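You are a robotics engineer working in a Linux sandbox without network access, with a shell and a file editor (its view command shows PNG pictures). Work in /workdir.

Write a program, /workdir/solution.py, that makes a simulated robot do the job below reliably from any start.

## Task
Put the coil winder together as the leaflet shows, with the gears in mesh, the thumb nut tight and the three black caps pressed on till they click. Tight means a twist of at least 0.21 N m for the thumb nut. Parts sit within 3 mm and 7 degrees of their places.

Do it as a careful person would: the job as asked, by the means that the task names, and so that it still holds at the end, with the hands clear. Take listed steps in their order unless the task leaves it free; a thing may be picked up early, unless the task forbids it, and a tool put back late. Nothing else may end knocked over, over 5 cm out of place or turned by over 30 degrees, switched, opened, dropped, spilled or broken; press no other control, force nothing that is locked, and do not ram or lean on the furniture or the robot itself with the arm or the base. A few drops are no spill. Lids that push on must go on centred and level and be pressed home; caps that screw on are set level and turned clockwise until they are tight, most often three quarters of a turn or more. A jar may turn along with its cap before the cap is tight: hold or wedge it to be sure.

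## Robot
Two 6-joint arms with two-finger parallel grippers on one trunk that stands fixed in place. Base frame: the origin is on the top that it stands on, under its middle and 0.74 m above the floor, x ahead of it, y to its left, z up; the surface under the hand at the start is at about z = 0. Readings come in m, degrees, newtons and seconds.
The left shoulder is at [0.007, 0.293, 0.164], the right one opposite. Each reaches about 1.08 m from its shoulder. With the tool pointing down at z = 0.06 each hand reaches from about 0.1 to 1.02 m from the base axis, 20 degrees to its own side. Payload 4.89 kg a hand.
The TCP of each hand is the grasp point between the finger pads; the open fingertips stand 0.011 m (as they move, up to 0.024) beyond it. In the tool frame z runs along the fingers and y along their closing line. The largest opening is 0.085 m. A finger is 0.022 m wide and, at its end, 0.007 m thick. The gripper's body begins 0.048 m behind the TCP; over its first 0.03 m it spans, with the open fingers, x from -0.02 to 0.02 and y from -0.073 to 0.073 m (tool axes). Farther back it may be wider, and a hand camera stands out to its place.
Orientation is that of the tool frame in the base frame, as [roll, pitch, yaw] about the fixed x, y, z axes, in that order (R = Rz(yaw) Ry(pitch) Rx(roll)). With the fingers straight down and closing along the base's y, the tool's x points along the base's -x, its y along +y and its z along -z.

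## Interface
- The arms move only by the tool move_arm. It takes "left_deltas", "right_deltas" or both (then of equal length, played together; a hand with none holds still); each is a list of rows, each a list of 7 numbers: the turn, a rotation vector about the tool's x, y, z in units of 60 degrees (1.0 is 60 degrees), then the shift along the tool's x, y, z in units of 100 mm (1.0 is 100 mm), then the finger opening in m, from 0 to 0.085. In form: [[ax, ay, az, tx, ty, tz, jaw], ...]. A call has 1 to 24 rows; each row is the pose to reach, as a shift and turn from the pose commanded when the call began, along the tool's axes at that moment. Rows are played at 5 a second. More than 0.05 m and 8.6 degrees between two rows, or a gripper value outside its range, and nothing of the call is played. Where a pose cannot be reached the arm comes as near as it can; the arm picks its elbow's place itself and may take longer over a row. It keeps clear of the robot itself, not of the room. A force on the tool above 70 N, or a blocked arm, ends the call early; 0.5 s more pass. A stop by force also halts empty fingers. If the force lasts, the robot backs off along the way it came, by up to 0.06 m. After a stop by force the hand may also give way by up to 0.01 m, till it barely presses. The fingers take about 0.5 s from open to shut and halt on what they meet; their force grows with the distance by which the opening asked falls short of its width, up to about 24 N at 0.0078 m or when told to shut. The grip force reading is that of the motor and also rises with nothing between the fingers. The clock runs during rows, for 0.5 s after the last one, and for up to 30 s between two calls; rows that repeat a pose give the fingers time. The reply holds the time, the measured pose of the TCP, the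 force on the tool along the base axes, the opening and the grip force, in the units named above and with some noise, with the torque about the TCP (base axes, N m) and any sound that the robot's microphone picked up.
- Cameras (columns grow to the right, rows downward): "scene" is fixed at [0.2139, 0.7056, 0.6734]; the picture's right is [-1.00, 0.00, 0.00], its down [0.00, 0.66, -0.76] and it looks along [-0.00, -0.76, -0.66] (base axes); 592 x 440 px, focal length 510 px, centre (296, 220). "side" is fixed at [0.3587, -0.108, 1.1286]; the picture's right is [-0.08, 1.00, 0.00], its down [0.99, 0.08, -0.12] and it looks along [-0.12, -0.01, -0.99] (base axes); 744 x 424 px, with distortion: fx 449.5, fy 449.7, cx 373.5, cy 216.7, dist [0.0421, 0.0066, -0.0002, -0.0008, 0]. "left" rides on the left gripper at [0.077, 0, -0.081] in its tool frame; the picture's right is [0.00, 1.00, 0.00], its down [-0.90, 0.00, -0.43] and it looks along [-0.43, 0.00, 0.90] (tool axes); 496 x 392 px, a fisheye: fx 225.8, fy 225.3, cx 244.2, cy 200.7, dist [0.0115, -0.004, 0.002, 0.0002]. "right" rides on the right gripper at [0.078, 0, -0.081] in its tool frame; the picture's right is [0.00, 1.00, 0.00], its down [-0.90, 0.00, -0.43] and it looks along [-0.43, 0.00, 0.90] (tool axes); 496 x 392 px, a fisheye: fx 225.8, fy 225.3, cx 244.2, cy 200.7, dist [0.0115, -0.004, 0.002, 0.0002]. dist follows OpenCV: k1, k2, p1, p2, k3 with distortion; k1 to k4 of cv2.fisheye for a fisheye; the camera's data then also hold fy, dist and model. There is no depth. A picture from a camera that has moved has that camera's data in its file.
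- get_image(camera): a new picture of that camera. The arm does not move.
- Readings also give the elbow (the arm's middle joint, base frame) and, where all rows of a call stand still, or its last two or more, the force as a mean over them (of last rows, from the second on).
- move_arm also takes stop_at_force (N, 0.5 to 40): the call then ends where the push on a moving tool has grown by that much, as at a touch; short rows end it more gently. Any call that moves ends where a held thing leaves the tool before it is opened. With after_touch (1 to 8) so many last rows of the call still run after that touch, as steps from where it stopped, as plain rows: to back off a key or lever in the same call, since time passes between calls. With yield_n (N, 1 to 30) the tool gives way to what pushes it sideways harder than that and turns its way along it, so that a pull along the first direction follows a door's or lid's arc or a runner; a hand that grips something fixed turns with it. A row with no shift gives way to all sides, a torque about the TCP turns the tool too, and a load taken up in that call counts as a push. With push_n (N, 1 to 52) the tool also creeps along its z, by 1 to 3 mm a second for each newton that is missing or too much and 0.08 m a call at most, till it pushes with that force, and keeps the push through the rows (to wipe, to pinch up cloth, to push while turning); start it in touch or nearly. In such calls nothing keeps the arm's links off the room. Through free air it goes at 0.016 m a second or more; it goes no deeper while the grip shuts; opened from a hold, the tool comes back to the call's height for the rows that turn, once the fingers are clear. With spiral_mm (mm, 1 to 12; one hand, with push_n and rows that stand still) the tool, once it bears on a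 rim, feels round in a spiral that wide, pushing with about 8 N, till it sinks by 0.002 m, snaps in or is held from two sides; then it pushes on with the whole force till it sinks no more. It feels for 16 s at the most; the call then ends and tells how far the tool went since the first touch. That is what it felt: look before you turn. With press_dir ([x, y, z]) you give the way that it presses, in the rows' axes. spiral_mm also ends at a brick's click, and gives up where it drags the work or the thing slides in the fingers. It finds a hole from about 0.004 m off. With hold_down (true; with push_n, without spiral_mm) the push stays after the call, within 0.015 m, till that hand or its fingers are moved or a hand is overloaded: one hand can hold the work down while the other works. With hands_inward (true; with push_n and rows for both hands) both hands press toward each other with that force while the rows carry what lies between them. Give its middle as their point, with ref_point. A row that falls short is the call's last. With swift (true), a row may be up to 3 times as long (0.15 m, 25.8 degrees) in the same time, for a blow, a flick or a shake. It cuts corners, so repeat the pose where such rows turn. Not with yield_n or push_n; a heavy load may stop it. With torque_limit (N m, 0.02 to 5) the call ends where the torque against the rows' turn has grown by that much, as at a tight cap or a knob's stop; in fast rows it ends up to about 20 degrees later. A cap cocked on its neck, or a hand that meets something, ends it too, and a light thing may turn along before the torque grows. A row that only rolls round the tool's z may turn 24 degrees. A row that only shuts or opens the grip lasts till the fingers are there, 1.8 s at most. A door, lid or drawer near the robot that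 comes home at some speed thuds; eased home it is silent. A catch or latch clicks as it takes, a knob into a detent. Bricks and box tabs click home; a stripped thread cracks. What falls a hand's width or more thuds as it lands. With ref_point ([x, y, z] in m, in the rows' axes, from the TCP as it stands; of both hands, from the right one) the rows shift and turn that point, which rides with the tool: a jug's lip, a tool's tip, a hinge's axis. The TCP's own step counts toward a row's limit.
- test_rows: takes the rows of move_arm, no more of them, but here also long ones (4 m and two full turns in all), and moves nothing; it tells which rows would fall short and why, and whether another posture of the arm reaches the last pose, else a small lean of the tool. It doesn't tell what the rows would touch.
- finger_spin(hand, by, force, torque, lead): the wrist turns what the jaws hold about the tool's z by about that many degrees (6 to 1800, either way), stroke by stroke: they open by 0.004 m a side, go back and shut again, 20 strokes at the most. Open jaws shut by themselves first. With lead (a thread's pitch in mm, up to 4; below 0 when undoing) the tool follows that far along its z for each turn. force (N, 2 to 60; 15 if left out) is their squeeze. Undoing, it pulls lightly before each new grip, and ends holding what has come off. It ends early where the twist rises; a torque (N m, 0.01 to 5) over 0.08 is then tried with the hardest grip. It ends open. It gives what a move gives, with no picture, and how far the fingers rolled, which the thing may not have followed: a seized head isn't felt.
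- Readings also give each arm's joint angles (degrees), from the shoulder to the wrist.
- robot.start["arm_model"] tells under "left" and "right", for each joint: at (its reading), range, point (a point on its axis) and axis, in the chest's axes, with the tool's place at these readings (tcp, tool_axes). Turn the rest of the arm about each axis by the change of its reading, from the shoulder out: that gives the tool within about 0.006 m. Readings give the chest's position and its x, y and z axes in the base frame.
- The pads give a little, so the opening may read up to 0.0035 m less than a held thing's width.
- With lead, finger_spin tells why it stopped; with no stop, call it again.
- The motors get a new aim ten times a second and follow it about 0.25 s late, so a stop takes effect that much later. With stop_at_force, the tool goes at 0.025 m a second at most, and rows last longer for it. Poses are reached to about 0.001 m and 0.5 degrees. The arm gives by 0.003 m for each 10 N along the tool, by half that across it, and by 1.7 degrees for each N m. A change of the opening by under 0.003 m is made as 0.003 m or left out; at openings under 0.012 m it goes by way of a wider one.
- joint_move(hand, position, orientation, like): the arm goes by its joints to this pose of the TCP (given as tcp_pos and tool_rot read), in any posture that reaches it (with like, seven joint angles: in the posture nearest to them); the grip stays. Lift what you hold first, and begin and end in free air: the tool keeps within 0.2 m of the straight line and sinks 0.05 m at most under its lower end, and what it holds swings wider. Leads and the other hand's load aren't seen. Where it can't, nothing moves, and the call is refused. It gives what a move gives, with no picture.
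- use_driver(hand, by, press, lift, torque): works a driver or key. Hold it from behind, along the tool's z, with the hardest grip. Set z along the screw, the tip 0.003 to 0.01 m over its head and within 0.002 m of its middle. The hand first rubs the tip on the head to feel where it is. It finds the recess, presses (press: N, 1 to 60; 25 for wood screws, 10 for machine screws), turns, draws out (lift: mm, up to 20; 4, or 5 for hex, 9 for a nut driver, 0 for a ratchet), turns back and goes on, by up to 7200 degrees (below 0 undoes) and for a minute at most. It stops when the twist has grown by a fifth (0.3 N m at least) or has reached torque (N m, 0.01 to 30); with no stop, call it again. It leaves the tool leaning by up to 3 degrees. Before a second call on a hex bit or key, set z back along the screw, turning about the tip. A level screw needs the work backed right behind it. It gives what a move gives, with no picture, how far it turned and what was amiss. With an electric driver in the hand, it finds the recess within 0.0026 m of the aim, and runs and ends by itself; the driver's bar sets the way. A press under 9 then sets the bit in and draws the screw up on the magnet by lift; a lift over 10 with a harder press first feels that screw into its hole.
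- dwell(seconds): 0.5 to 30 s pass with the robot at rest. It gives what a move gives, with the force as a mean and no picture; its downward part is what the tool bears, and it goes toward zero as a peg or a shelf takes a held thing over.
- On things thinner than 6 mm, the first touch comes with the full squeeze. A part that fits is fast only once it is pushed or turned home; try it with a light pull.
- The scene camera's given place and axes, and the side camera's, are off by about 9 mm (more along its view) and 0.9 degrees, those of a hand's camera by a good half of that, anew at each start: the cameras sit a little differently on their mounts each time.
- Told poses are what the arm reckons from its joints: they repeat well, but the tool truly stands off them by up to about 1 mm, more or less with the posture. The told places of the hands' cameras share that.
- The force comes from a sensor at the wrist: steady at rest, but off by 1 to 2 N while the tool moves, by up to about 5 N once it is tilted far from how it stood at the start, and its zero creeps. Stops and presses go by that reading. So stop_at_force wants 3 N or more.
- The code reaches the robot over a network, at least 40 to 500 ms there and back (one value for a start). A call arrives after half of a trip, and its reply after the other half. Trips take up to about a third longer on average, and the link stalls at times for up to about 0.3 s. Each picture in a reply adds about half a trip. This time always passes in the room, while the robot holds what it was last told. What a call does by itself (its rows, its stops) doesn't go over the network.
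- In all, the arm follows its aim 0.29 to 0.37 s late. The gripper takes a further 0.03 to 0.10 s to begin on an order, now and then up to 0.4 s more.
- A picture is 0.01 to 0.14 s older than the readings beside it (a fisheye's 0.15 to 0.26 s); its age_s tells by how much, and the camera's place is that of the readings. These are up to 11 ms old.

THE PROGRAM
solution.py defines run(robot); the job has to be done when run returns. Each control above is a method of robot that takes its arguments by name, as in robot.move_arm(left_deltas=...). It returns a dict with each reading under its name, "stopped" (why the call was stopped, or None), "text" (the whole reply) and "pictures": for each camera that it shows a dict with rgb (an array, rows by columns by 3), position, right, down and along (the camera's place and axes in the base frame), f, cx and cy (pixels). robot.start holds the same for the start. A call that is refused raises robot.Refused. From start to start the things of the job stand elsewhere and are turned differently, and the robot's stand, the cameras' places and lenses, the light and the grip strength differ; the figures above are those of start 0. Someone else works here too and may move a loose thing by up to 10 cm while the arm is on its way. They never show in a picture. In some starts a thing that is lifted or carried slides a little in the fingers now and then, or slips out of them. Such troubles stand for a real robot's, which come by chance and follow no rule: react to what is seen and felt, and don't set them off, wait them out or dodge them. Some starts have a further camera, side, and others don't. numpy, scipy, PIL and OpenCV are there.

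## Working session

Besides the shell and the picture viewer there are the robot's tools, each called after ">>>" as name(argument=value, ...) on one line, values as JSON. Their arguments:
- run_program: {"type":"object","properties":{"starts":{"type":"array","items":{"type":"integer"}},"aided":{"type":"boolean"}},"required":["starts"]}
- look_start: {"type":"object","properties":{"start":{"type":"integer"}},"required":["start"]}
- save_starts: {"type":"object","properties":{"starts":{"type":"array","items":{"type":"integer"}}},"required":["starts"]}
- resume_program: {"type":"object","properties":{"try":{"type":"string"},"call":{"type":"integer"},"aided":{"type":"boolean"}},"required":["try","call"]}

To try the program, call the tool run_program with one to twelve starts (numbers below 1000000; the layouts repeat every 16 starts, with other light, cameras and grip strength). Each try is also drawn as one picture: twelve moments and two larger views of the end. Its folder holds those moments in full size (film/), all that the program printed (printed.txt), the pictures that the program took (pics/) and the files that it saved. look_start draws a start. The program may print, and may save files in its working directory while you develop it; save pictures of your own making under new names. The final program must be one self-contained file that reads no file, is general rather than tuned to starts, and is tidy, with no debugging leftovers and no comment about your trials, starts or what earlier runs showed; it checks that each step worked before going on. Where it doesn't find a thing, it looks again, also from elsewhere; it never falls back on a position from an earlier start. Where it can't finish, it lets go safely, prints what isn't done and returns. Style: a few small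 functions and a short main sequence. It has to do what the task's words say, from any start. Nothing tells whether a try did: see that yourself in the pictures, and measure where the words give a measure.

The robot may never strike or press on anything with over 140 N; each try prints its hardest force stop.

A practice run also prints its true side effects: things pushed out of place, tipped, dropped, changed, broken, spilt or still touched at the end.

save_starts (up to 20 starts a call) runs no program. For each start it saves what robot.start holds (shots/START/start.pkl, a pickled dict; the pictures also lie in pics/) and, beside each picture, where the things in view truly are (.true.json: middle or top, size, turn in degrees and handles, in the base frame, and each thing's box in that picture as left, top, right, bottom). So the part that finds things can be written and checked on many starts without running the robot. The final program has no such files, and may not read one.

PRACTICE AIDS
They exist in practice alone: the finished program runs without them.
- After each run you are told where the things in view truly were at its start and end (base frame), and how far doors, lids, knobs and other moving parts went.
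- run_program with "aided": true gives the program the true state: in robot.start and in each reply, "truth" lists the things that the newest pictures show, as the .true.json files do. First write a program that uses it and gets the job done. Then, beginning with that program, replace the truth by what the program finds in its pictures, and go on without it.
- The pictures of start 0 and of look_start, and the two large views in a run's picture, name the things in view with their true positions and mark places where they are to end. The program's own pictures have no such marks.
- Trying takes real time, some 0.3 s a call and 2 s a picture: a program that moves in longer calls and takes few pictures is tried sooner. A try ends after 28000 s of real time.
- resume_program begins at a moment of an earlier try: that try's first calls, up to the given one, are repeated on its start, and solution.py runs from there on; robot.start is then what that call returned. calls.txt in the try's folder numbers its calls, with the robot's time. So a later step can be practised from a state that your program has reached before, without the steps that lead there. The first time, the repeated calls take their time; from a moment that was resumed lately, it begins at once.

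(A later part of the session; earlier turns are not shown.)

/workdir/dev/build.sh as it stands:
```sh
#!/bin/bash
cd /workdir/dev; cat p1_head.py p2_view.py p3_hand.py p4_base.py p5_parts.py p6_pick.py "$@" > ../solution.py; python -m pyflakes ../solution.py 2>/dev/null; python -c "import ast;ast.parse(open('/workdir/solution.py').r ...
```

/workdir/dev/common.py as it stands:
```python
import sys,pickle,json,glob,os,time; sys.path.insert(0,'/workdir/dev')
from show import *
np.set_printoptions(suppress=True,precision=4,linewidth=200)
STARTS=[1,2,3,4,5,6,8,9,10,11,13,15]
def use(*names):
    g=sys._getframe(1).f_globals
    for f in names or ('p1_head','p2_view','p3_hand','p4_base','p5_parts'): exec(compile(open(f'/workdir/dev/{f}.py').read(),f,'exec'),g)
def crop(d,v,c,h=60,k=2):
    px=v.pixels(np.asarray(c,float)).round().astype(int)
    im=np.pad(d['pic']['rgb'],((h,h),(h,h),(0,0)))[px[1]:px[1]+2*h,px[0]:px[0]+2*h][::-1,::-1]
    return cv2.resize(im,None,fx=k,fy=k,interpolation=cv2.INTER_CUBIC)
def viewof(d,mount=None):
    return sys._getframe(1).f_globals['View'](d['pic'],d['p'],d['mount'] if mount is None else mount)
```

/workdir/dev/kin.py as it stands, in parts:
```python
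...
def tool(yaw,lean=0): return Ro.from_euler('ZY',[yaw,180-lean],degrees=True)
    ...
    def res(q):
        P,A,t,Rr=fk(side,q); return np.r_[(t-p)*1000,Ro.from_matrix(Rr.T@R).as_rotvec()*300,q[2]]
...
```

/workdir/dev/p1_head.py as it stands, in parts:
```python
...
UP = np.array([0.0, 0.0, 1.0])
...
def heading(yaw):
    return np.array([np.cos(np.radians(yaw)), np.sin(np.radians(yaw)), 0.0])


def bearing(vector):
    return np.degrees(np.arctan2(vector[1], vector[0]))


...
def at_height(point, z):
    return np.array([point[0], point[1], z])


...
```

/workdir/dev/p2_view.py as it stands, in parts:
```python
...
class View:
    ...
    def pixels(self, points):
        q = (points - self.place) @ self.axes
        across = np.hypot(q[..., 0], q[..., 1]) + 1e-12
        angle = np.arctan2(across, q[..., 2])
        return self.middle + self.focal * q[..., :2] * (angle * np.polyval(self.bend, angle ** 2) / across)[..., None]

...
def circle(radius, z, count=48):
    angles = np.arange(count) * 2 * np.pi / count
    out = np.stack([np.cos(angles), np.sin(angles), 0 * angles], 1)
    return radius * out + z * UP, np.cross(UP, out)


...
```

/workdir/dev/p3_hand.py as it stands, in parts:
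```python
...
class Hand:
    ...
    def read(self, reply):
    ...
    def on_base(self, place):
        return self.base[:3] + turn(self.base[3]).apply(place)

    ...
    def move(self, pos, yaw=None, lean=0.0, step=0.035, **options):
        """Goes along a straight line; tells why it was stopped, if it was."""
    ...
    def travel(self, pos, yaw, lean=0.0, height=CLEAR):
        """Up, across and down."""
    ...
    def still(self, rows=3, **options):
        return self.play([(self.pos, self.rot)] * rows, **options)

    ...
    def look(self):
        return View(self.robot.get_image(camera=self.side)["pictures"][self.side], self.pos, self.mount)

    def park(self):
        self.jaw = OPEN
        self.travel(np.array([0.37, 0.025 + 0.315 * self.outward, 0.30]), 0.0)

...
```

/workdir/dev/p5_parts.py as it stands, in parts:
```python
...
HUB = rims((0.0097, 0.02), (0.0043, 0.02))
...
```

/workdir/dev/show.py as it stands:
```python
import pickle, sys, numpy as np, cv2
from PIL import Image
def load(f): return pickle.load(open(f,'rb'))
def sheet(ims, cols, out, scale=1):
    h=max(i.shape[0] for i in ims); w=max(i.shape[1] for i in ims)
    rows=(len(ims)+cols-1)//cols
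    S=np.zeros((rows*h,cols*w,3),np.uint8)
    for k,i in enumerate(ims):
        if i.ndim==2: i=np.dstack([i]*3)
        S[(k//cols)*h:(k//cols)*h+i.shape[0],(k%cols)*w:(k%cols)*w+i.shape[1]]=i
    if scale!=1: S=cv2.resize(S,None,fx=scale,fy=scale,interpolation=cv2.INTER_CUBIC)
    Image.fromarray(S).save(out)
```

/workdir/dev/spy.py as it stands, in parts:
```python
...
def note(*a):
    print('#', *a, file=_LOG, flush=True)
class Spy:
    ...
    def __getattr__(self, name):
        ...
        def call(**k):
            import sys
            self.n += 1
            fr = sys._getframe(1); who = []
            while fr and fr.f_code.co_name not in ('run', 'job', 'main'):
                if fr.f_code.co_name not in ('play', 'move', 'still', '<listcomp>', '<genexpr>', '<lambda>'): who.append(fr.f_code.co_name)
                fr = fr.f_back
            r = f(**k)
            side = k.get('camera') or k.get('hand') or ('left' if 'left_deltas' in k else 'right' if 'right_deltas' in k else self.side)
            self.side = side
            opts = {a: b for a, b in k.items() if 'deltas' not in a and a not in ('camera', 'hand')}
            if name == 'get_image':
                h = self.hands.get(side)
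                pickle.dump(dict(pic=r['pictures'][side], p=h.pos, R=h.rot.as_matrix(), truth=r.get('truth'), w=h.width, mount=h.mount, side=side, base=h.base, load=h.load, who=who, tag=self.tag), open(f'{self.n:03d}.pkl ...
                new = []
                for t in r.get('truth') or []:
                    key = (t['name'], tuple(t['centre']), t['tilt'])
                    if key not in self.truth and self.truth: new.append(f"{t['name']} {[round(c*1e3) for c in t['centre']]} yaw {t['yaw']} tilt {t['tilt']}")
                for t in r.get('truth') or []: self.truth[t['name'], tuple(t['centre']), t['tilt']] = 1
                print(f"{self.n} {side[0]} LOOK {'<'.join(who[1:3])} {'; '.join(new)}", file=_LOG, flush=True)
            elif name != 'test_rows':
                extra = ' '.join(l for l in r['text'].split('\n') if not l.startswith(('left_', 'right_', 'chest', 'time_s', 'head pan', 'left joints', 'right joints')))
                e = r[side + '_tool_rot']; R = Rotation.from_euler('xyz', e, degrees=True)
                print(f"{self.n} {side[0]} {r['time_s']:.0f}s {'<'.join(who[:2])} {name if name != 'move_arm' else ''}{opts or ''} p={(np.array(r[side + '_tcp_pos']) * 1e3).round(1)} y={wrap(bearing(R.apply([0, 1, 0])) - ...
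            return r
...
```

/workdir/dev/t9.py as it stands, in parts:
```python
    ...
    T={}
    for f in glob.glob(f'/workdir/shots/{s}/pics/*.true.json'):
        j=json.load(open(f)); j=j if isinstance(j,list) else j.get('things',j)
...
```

```bash
cd /workdir/dev; tail -3 ../runs/010_start10/calls.txt; python - <<'E'
from common import *
for n in (454,266):
    d=load(f'/workdir/runs/010_start10/{n}.pkl'); print(d['side'],d['mount'].tolist(),d['base'].tolist())
d=load(f'/workdir/runs/010_start10/454.pkl')
for t in d['truth']: print(t)
E
```

```text
454 923.9 s get_image
455 926.1 s move_arm
456 929.6 s move_arm
right [-0.0014618342423462465, -0.0004881376942032523, -0.003085685120451443, 0.005268846173890584, -0.00360977545082453, 0.0029874918861342607] [0.27821451838964284, 0.08056205258054791, 0.0, -90.12824196152312]
left [0.002647631619559288, 0.0023486654657313105, -0.0068343442123571735, -7.357688746432322e-05, -0.0030817524801151886, 0.0058775466683034135] [0.27684087256927464, 0.0807501783086556, 0.0, -90.00785932958138]
{'name': 'brake pad', 'centre': [0.277, 0.178, 0.065], 'size': [0.04, 0.04, 0.008], 'yaw': 89.0, 'tilt': 0, 'foot_top_z': [0.061, 0.069]}
{'name': 'brake pad', 'centre': [0.277, 0.178, 0.018], 'size': [0.04, 0.04, 0.008], 'yaw': 30.0, 'tilt': 0, 'foot_top_z': [0.014, 0.022]}
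{'name': 'wire spool', 'centre': [0.277, 0.178, 0.041], 'size': [0.054, 0.054, 0.04], 'yaw': 9.0, 'tilt': 0, 'foot_top_z': [0.021, 0.061]}
{'name': 'pressure plate', 'centre': [0.277, 0.178, 0.073], 'size': [0.032, 0.032, 0.008], 'yaw': 90.0, 'tilt': 0, 'foot_top_z': [0.069, 0.077]}
{'name': 'guide pulley', 'centre': [0.255, 0.116, 0.042], 'size': [0.034, 0.034, 0.014], 'yaw': 90.0, 'tilt': 0, 'foot_top_z': [0.035, 0.049]}
{'name': 'chuck pinion', 'centre': [0.277, 0.064, 0.034], 'size': [0.028, 0.028, 0.036], 'yaw': 5.0, 'tilt': 0, 'foot_top_z': [0.016, 0.052]}
{'name': 'idler gear', 'centre': [0.277, 0.034, 0.026], 'size': [0.04, 0.04, 0.02], 'yaw': -127.0, 'tilt': 0, 'foot_top_z': [0.016, 0.036]}
{'name': 'crank gear', 'centre': [0.277, -0.011, 0.035], 'size': [0.056, 0.056, 0.038], 'yaw': -14.0, 'tilt': 0, 'foot_top_z': [0.016, 0.054]}
{'name': 'winding mandrel', 'centre': [0.277, 0.064, 0.065], 'size': [0.014, 0.014, 0.056], 'yaw': -56.0, 'tilt': 0, 'foot_top_z': [0.037, 0.093]}
{'name': 'thumb nut', 'centre': [0.277, 0.178, 0.085], 'size': [0.03, 0.03, 0.016], 'yaw': -108.0, 'tilt': 0, 'foot_top_z': [0.077, 0.093]}
{'name': 'push cap', 'centre': [0.255, 0.116, 0.057], 'size': [0.017, 0.017, 0.014], 'yaw': -76.0, 'tilt': 0, 'foot_top_z': [0.05, 0.064]}
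{'name': 'push cap', 'centre': [0.277, -0.011, 0.045], 'size': [0.017, 0.017, 0.014], 'yaw': -62.0, 'tilt': 0, 'foot_top_z': [0.038, 0.052]}
{'name': 'push cap', 'centre': [0.277, 0.034, 0.045], 'size': [0.017, 0.017, 0.014], 'yaw': -65.0, 'tilt': 0, 'foot_top_z': [0.038, 0.052]}
{'name': 'mandrel holder', 'centre': [0.38, -0.081, 0.009], 'size': [0.048, 0.048, 0.018], 'yaw': -96.0, 'tilt': 0, 'foot_top_z': [0.0, 0.018]}
{'name': 'leaflet', 'centre': [0.579, 0.048, 0.133], 'size': [0.42, 0.193, 0.265], 'yaw': -93.0, 'tilt': 0, 'foot_top_z': [0.0, 0.265]}
{'name': 'spool parts tray', 'centre': [0.288, 0.398, 0.008], 'size': [0.21, 0.25, 0.016], 'yaw': -76.0, 'tilt': 0, 'foot_top_z': [0.0, 0.016]}
```

```bash
cd /workdir/dev; sed -i 's/np.arccos(-R.apply(UP)\[2\])/np.arccos(min(1, -R.apply(UP)[2]))/' spy.py
python - <<'E'
s=open('spy.py').read()
s=s.replace("""                e = r[side + '_tool_rot']""","""                import re
                extra = re.sub(r'hardest press of base, trunk or arm so far: \\d+ N stops so far: \\d+', '', extra)
                e = r[side + '_tool_rot']""")
open('spy.py','w').write(s)
E
cat > e8.py <<'E'

def run(robot):
    R = Hand(robot, 'right')
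    R.mount = np.array([-0.0014618342423462465, -0.0004881376942032523, -0.003085685120451443, 0.005268846173890584, -0.00360977545082453, 0.0029874918861342607]); R.base = np.array([0.2772, 0.08056205258054791, 0.0, -90.12824196152312])
    R.jaw = 0.0
    for u, v, top in ((-0.0356, -0.022, 0.064), (0.0467, 0, 0.052), (0.0912, 0, 0.052)):
        R.travel(R.on_base([u, v, top + 0.024 + 0.008]), 90.0)
        R.move(R.pos - 0.014 * UP, stop_at_force=3); note('top', R.pos[2] - 0.0239)
        for f in (6, 12, 20, 30, 45):
            R.still(6, push_n=f); note('top', R.pos[2] - 0.0239)
        R.move(R.pos + 0.006 * UP); R.move(R.pos - 0.014 * UP, stop_at_force=3); note('top', R.pos[2] - 0.0239)
        R.move(R.pos + 0.03 * UP); R.look()
    R.park()
E
./build.sh e8.py spy.py
```

```text
(no output)
```

>>> resume_program(try="010_start10", call=456, aided=true)

```text
start 10: the program ran to its end; ended at 997 s after 40 calls; force stops 0; side effects: none; picture: runs/011_start10/film.png
truly, at the start (base frame, m): brake pad middle [0.204, 0.423, 0.008], turned -76.0 degrees; brake pad middle [0.372, 0.373, 0.008], turned -76.0 degrees; wire spool middle [0.346, 0.455, 0.024], turned -76.0 degrees; pressure plate middle [0.299, 0.355, 0.008], turned -76.0 degrees; guide pulley middle [0.227, 0.336, 0.011], turned -76.0 degrees; chuck pinion middle [0.139, -0.184, 0.022], turned -93.0 degrees; idler gear middle [0.138, -0.274, 0.014], turned -93.0 degrees; crank gear middle [0.274, -0.272, 0.023], turned -93.0 degrees; winding mandrel middle [0.38, -0.08, 0.032], turned -96.0 degrees; thumb nut middle [0.272, 0.441, 0.012], turned -76.0 degrees; push cap middle [0.209, -0.183, 0.011], turned -93.0 degrees; push cap middle [0.201, -0.238, 0.011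], turned -93.0 degrees; push cap middle [0.274, -0.187, 0.011], turned -93.0 degrees; large unit middle [0.352, 0.935, 0.047], turned -30.0 degrees; leaflet middle [0.579, 0.048, 0.133], turned -93.0 degrees; large unit middle [0.352, 0.987, 0.047], turned -50.0 degrees
truly, at the end (base frame, m): brake pad middle [0.277, 0.178, 0.065], turned 89.0 degrees; brake pad middle [0.277, 0.178, 0.018], turned 30.0 degrees; wire spool middle [0.277, 0.178, 0.041], turned 9.0 degrees; pressure plate middle [0.277, 0.178, 0.073], turned 90.0 degrees; guide pulley middle [0.255, 0.116, 0.042], turned 90.0 degrees; chuck pinion middle [0.277, 0.064, 0.034], turned 5.0 degrees; idler gear middle [0.277, 0.034, 0.026], turned -127.0 degrees; crank gear middle [0.277, -0.011, 0.035], turned -14.0 degrees; winding mandrel middle [0.277, 0.064, 0.065], turned -56.0 degrees; thumb nut middle [0.277, 0.178, 0.085], turned -108.0 degrees; push cap middle [0.255, 0.116, 0.057], turned -76.0 degrees; push cap middle [0.277, -0.011, 0.044], turned -62.0 degrees; push cap middle [0.277, 0.033, 0.044], turned -65.0 degrees; spool parts tray middle [0.288, 0.398, 0.008], turned -76.0 degrees; gear tray middle [0.211, -0.238, 0.008], turned -93.0 degrees; mandrel holder middle [0.38, -0.081, 0.009], turned -96.0 degrees
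```

```bash
cd /workdir; grep -v "travel" runs/011_start10/log.txt | cut -c1-200
```

```text
3 r 936s  {'stop_at_force': 3} p=[255.6 116.4  88.4] y=90.3 t=0.3 F=[-0.3, 0.0, 1.6] Tz=0.02 w=0.0 g=22.6  stopped in row 2 (right hand): FORCE
# top 0.0645
4 r 938s  {'push_n': 6} p=[255.7 116.5  88.4] y=90.3 t=0.3 F=[-0.9, -1.2, 5.6] Tz=0.01 w=0.0 g=23.4 
# top 0.0645
5 r 940s  {'push_n': 12} p=[255.7 116.6  88.3] y=90.3 t=0.3 F=[-2.1, -2.9, 13.0] Tz=0.01 w=0.0 g=23.4 
# top 0.0644
6 r 942s  {'push_n': 20} p=[255.7 116.6  88.2] y=90.3 t=0.3 F=[-3.2, -5.2, 20.0] Tz=0.0 w=0.0 g=22.9 
# top 0.0643
7 r 944s  {'push_n': 30} p=[255.7 116.7  88.1] y=90.3 t=0.2 F=[-4.7, -7.4, 29.9] Tz=0.01 w=0.0 g=22.7 
# top 0.0642
8 r 947s  {'push_n': 45} p=[255.8 116.7  87.9] y=90.3 t=0.2 F=[-7.4, -12.1, 47.0] Tz=0.01 w=0.0 g=23.2 
# top 0.064
9 r 948s   p=[255.8 116.7  88. ] y=90.3 t=0.2 F=[-5.1, -8.3, 33.0] Tz=0.01 w=0.0 g=22.7 
10 r 949s  {'stop_at_force': 3} p=[255.7 116.6  88.4] y=90.3 t=0.3 F=[-0.4, -0.5, 1.9] Tz=0.03 w=0.0 g=23.3  stopped in row 1 (right hand): FORCE
# top 0.0645
11 r 950s   p=[255.6 116.1 117.6] y=90.3 t=0.2 F=[-0.5, -0.4, -0.3] Tz=0.0 w=0.0 g=26.9 
12 r LOOK  
16 r 957s  {'stop_at_force': 3} p=[277.2  34.4  76.8] y=90.3 t=0.3 F=[-0.2, -0.7, 1.1] Tz=-0.01 w=0.0 g=23.1  stopped in row 2 (right hand): FORCE
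# top 0.05289999999999999
17 r 959s  {'push_n': 6} p=[277.3  34.5  76.7] y=90.3 t=0.3 F=[-1.1, -1.7, 5.4] Tz=-0.01 w=0.0 g=23.3 
# top 0.0528
18 r 961s  {'push_n': 12} p=[277.3  34.5  76.5] y=90.3 t=0.3 F=[-2.9, -3.8, 13.5] Tz=-0.01 w=0.0 g=23.4 
# top 0.052599999999999994
19 r 963s  {'push_n': 20} p=[277.4  34.5  76.3] y=90.3 t=0.3 F=[-4.2, -5.5, 21.1] Tz=-0.01 w=0.0 g=23.3 
# top 0.0524
20 r 965s  {'push_n': 30} p=[277.3  34.4  75.1] y=90.3 t=0.3 F=[-6.1, -8.0, 31.5] Tz=-0.02 w=0.0 g=22.8 heard: snap 
# top 0.051199999999999996
21 r 967s  {'push_n': 45} p=[277.3  34.5  75. ] y=90.3 t=0.3 F=[-8.3, -10.4, 44.7] Tz=-0.02 w=0.0 g=22.9 
# top 0.05109999999999999
22 r 968s   p=[277.3  34.4  75.1] y=90.3 t=0.4 F=[-5.7, -7.3, 29.3] Tz=-0.02 w=0.0 g=23.0 
23 r 970s  {'stop_at_force': 3} p=[277.2  34.3  75.5] y=90.3 t=0.1 F=[-0.3, -0.7, 2.2] Tz=-0.02 w=0.0 g=23.4  stopped in row 1 (right hand): FORCE
# top 0.05159999999999999
24 r 971s   p=[277.2  34.5 104.8] y=90.3 t=0.2 F=[-0.4, 0.0, -0.6] Tz=0.01 w=0.0 g=26.7 
25 r LOOK  push cap [277, 33, 44] yaw -65.0 tilt 0; gear tray [211, -238, 8] yaw -93.0 tilt 0
29 r 977s  {'stop_at_force': 3} p=[277.  -10.7  76.4] y=89.7 t=0.2 F=[-0.4, 0.1, 2.4] Tz=0.02 w=0.0 g=23.1  stopped in row 2 (right hand): FORCE
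# top 0.05249999999999999
30 r 979s  {'push_n': 6} p=[277.1 -10.7  76.3] y=89.7 t=0.2 F=[-0.4, -0.9, 5.9] Tz=0.02 w=0.0 g=22.9 
# top 0.0524
31 r 981s  {'push_n': 12} p=[277.2 -10.7  76.1] y=89.7 t=0.2 F=[-1.7, -2.6, 11.6] Tz=0.0 w=0.0 g=23.1 
# top 0.052199999999999996
32 r 983s  {'push_n': 20} p=[277.1 -10.7  75.2] y=89.7 t=0.2 F=[-3.9, -4.4, 17.8] Tz=0.0 w=0.0 g=23.1 heard: snap 
# top 0.0513
33 r 985s  {'push_n': 30} p=[277.1 -10.7  75. ] y=89.7 t=0.2 F=[-5.9, -6.1, 30.0] Tz=-0.01 w=0.0 g=22.7 
# top 0.05109999999999999
34 r 987s  {'push_n': 45} p=[277.1 -10.7  74.9] y=89.7 t=0.3 F=[-8.2, -9.3, 44.0] Tz=-0.01 w=0.0 g=23.2 
# top 0.05099999999999999
35 r 989s   p=[277.3 -10.7  75.1] y=89.7 t=0.2 F=[-4.9, -6.7, 27.4] Tz=-0.02 w=0.0 g=22.8 
36 r 990s  {'stop_at_force': 3} p=[277.2 -10.8  75.4] y=89.7 t=0.2 F=[-0.6, -1.1, 2.2] Tz=-0.01 w=0.0 g=22.7  stopped in row 1 (right hand): FORCE
# top 0.05149999999999999
37 r 991s   p=[276.9 -10.7 105.3] y=89.7 t=0.1 F=[0.0, -0.4, -0.1] Tz=-0.01 w=0.0 g=26.3 
38 r LOOK  push cap [277, -11, 44] yaw -62.0 tilt 0
```

```bash
cd /workdir/dev; cat > t13.py <<'E'
from common import *
import kin
use('p1_head','p2_view','p3_hand')
def arm(root,outward,pos,yaw,lean):
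    back=-tool(yaw,lean).apply(UP)
    wrist=pos+0.242*back-root
    reach=np.hypot(*wrist[:2])
    ahead=heading(bearing(wrist)+outward*np.degrees(np.arcsin(min(0.134/reach,1))))
    tilt=np.arctan2(back@ahead,back[2])
    out,up=wrist@ahead-0.1*np.cos(tilt),wrist[2]-0.164+0.1*np.sin(tilt)
    span=np.hypot(out,up)
    rise=np.arctan2(up,out)+np.arccos(np.clip((0.425**2+span**2-0.392**2)/(0.85*span),-1,1))
    return reach,outward*0.425*np.cos(rise)*ahead[1],outward*out*ahead[1], (pos-root)@ahead
root=np.array([0.06,-0.42,0])
for p,y,l in [((147.4,-137.5,132.4),71.2,18.3),((141.6,-181.4,74.7),71.2,18.3),((141,-258.5,56.1),61,26.1),((215.3,-174.9,121.3),57,10)]:
    print(np.round(arm(root,-1,np.array(p)/1e3,y,l),4))
for s in range(16):
    T={}
    for f in glob.glob(f'/workdir/shots/{s}/pics/*.true.json'):
        j=json.load(open(f)); j=j if isinstance(j,list) else j.get('things',j)
        for t in j: T[(t['name'],tuple(t['centre']))]=t
    row=[]
    for (n,c) in T:
        if n in('crank gear','idler gear','chuck pinion','push cap','brake pad','guide pulley','thumb nut','pressure plate','wire spool'):
            o=1 if c[1]>0 else -1; root=np.array([0.06,0.42*o,0]); res=[]
            for offs in ((0,),(0,15,30,45,-15,-30)):
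                def ok(l):
                    for d in offs:
                        y=bearing(np.array(c)-root)+o*d
                        r,e,w,_=arm(root,o,at_height(c,0.1 if l else 0.135),y,l)
                        if r>0.256 and (e<0.058): return l,d,round(w*1e3)
                res.append(next((ok(l) for l in range(0,60,2) if ok(l)),None))
            if res[0]!=None and res[0][0]: row.append(f'{n[:7]}{res}')
    print(s,' '.join(row).replace(', ',','))
E
python t13.py
```

```text
[ 0.3717  0.073  -0.1962  0.2752]
[ 0.3282  0.0761 -0.1491  0.2302]
[ 0.2871  0.0782 -0.0923  0.1585]
[ 0.3322  0.0763 -0.1141  0.2653]
0 brake p[(28,0,-165),(26,15,-141)] pressur[(2,0,-125),(2,0,-125)] guide p[(6,0,-166),(6,0,-166)] chuck p[(24,0,19),(24,0,19)] idler g[(22,0,82),(22,0,82)] thumb n[(14,0,-83),(6,45,-45)] push ca[(6,0,26),(6,0,26)] push ca[(10,0,55),(10,0,55)]
1 brake p[(18,0,28),(18,0,28)] chuck p[(2,0,-25),(2,0,-25)] idler g[(10,0,18),(10,0,18)] thumb n[(6,0,54),(6,0,54)]
2 brake p[(14,0,23),(14,0,23)] guide p[(4,0,-22),(4,0,-22)] chuck p[(2,0,-30),(2,0,-30)] idler g[(14,0,11),(14,0,11)]
3 brake p[(20,0,67),(20,0,67)] pressur[(2,0,18),(2,0,18)] guide p[(20,0,6),(20,0,6)] chuck p[(6,0,-6),(6,0,-6)] idler g[(6,0,39),(6,0,39)] thumb n[(4,0,60),(4,0,60)]
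4 brake p[(20,0,67),(20,0,67)] pressur[(4,0,14),(4,0,14)] guide p[(22,0,4),(22,0,4)] chuck p[(18,0,-50),(12,15,-28)] idler g[(16,0,22),(16,0,22)] thumb n[(4,0,57),(4,0,57)]
5 brake p[(10,0,-24),(10,0,-24)] guide p[(2,0,-71),(2,0,-71)] thumb n[(2,0,8),(2,0,8)]
6 brake p[(22,0,11),(22,0,11)] guide p[(6,0,-27),(6,0,-27)] idler g[(8,0,25),(8,0,25)] thumb n[(8,0,33),(8,0,33)]
7 brake p[(14,0,33),(14,0,33)] guide p[(2,0,-9),(2,0,-9)] chuck p[(14,0,-110),(12,15,-95)] idler g[(12,0,-22),(12,0,-22)]
8 chuck p[(4,0,-53),(2,15,-46)] idler g[(14,0,-8),(14,0,-8)]
9 brake p[(18,0,63),(18,0,63)] pressur[(2,0,8),(2,0,8)] guide p[(20,0,2),(20,0,2)] idler g[(2,0,28),(2,0,28)] thumb n[(2,0,51),(2,0,51)]
10 brake p[(28,0,69),(28,0,69)] pressur[(2,0,33),(2,0,33)] guide p[(18,0,9),(18,0,9)] chuck p[(28,0,-189),(28,0,-189)] idler g[(42,0,-136),(28,45,-29)] thumb n[(12,0,76),(12,0,76)] push ca[(18,0,-136),(16,15,-118)] push ca[(24,0,-98),(12,45,-34)] push ca[(2,0,-77),(2,0,-77)]
11 brake p[(28,0,24),(28,0,24)] guide p[(10,0,-19),(10,0,-19)] thumb n[(12,0,46),(12,0,46)]
12 brake p[(16,0,3),(16,0,3)] guide p[(8,0,-51),(2,15,-34)] chuck p[(12,0,7),(12,0,7)] idler g[(8,0,55),(8,0,55)] thumb n[(2,0,23),(2,0,23)]
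13 chuck p[(6,0,-21),(6,0,-21)] idler g[(18,0,24),(18,0,24)] push ca[(2,0,17),(2,0,17)]
14 brake p[(8,0,34),(8,0,34)] chuck p[(8,0,-25),(8,0,-25)] idler g[(8,0,25),(8,0,25)]
15 brake p[(12,0,81),(12,0,81)] pressur[(6,0,22),(6,0,22)] guide p[(24,0,36),(24,0,36)] chuck p[(12,0,-27),(12,0,-27)] idler g[(20,0,28),(20,0,28)] push ca[(4,0,13),(4,0,13)]
```

```bash
cd /workdir/dev; python - <<'E'
from common import *
S=load('/workdir/shots/10/start.pkl'); print(S['arm_model']['left']['range'],S['arm_model']['right']['range']); print([k for k in S if k not in('pictures',)])
use()
ims=[]
for n in (440,444,449,454,319,323,328,336):
    d=load(f'/workdir/runs/010_start10/{n}.pkl'); v=viewof(d)
    name='winding mandrel' if n>400 else 'crank gear'
    c=[t for t in d['truth'] if t['name']==name][0]['centre']
    ims.append(crop(d,v,c,70,2))
sheet(ims,4,'/workdir/v/a.png')
E
```

```text
[[-170.0, 170.0], [-95.0, 112.0], [0.0, 0.0], [2.0, 164.0], [-66.0, 273.0], [-170.0, 170.0], [-175.0, 175.0]] [[-170.0, 170.0], [-95.0, 112.0], [0.0, 0.0], [2.0, 164.0], [-66.0, 273.0], [-170.0, 170.0], [-175.0, 175.0]]
['stopped', 'text', 'time_s', 'left_tcp_pos', 'left_tool_rot', 'left_contact_force', 'left_ft_torque', 'left_gripper_width', 'left_gripper_force', 'left_joint angles', 'left_elbow', 'right_tcp_pos', 'right_tool_rot', 'right_contact_force', 'right_ft_torque', 'right_gripper_width', 'right_gripper_force', 'right_joint angles', 'right_elbow', 'chest position', 'chest axes', 'head pan, tilt', 'arm_model']
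```

View /workdir/v/a.png

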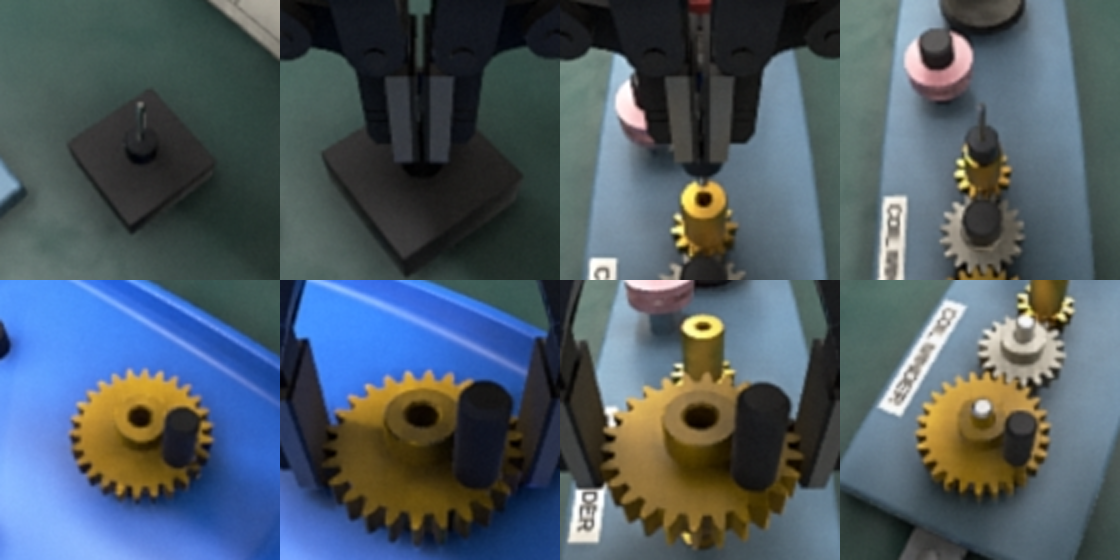

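```bash
cd /workdir/dev; cat >> common.py <<'E'
def overlay(d,v,c,outlines,h=40,k=6,col=(0,255,0)):
    px=v.pixels(np.asarray(c,float)).round().astype(int)
    im=np.pad(d['pic']['rgb'],((h,h),(h,h),(0,0)))[px[1]:px[1]+2*h,px[0]:px[0]+2*h]
    im=cv2.resize(im,None,fx=k,fy=k,interpolation=cv2.INTER_CUBIC)
    for P in outlines:
        for q in (v.pixels(P)-px+h+0.5)*k: cv2.circle(im,(int(q[0]),int(q[1])),1,col,-1)
    return im[::-1,::-1]
def truth(d,name): return [t for t in d['truth'] if t['name']==name]
E
python - <<'E'
from common import *
use()
ims=[]
for n,foot in ((440,[0.3808,-0.0805,0.004]),(454,[0.278,0.0643,0.037])):
    d=load(f'/workdir/runs/010_start10/{n}.pkl'); v=viewof(d); foot=np.array(foot)
    ims.append(overlay(d,v,foot+[0,0,.03],[circle(r,z,24)[0]+foot for r,z in((0.007,0.0145),(0.007,0.0265),(0.002,0.056))],30,7))
d=load(f'/workdir/runs/010_start10/323.pkl'); v=viewof(d); foot=np.array([0.274,-0.2723,0.004])
ims.append(overlay(d,v,foot+[0,-0.005,.02],[circle(0.006,z,24)[0]+foot+0.019*heading(-93) for z in(0.01,0.038)]+[HUB[0]+foot],70,3))
sheet(ims,3,'/workdir/v/a.png')
E
```

```text
(no output)
```

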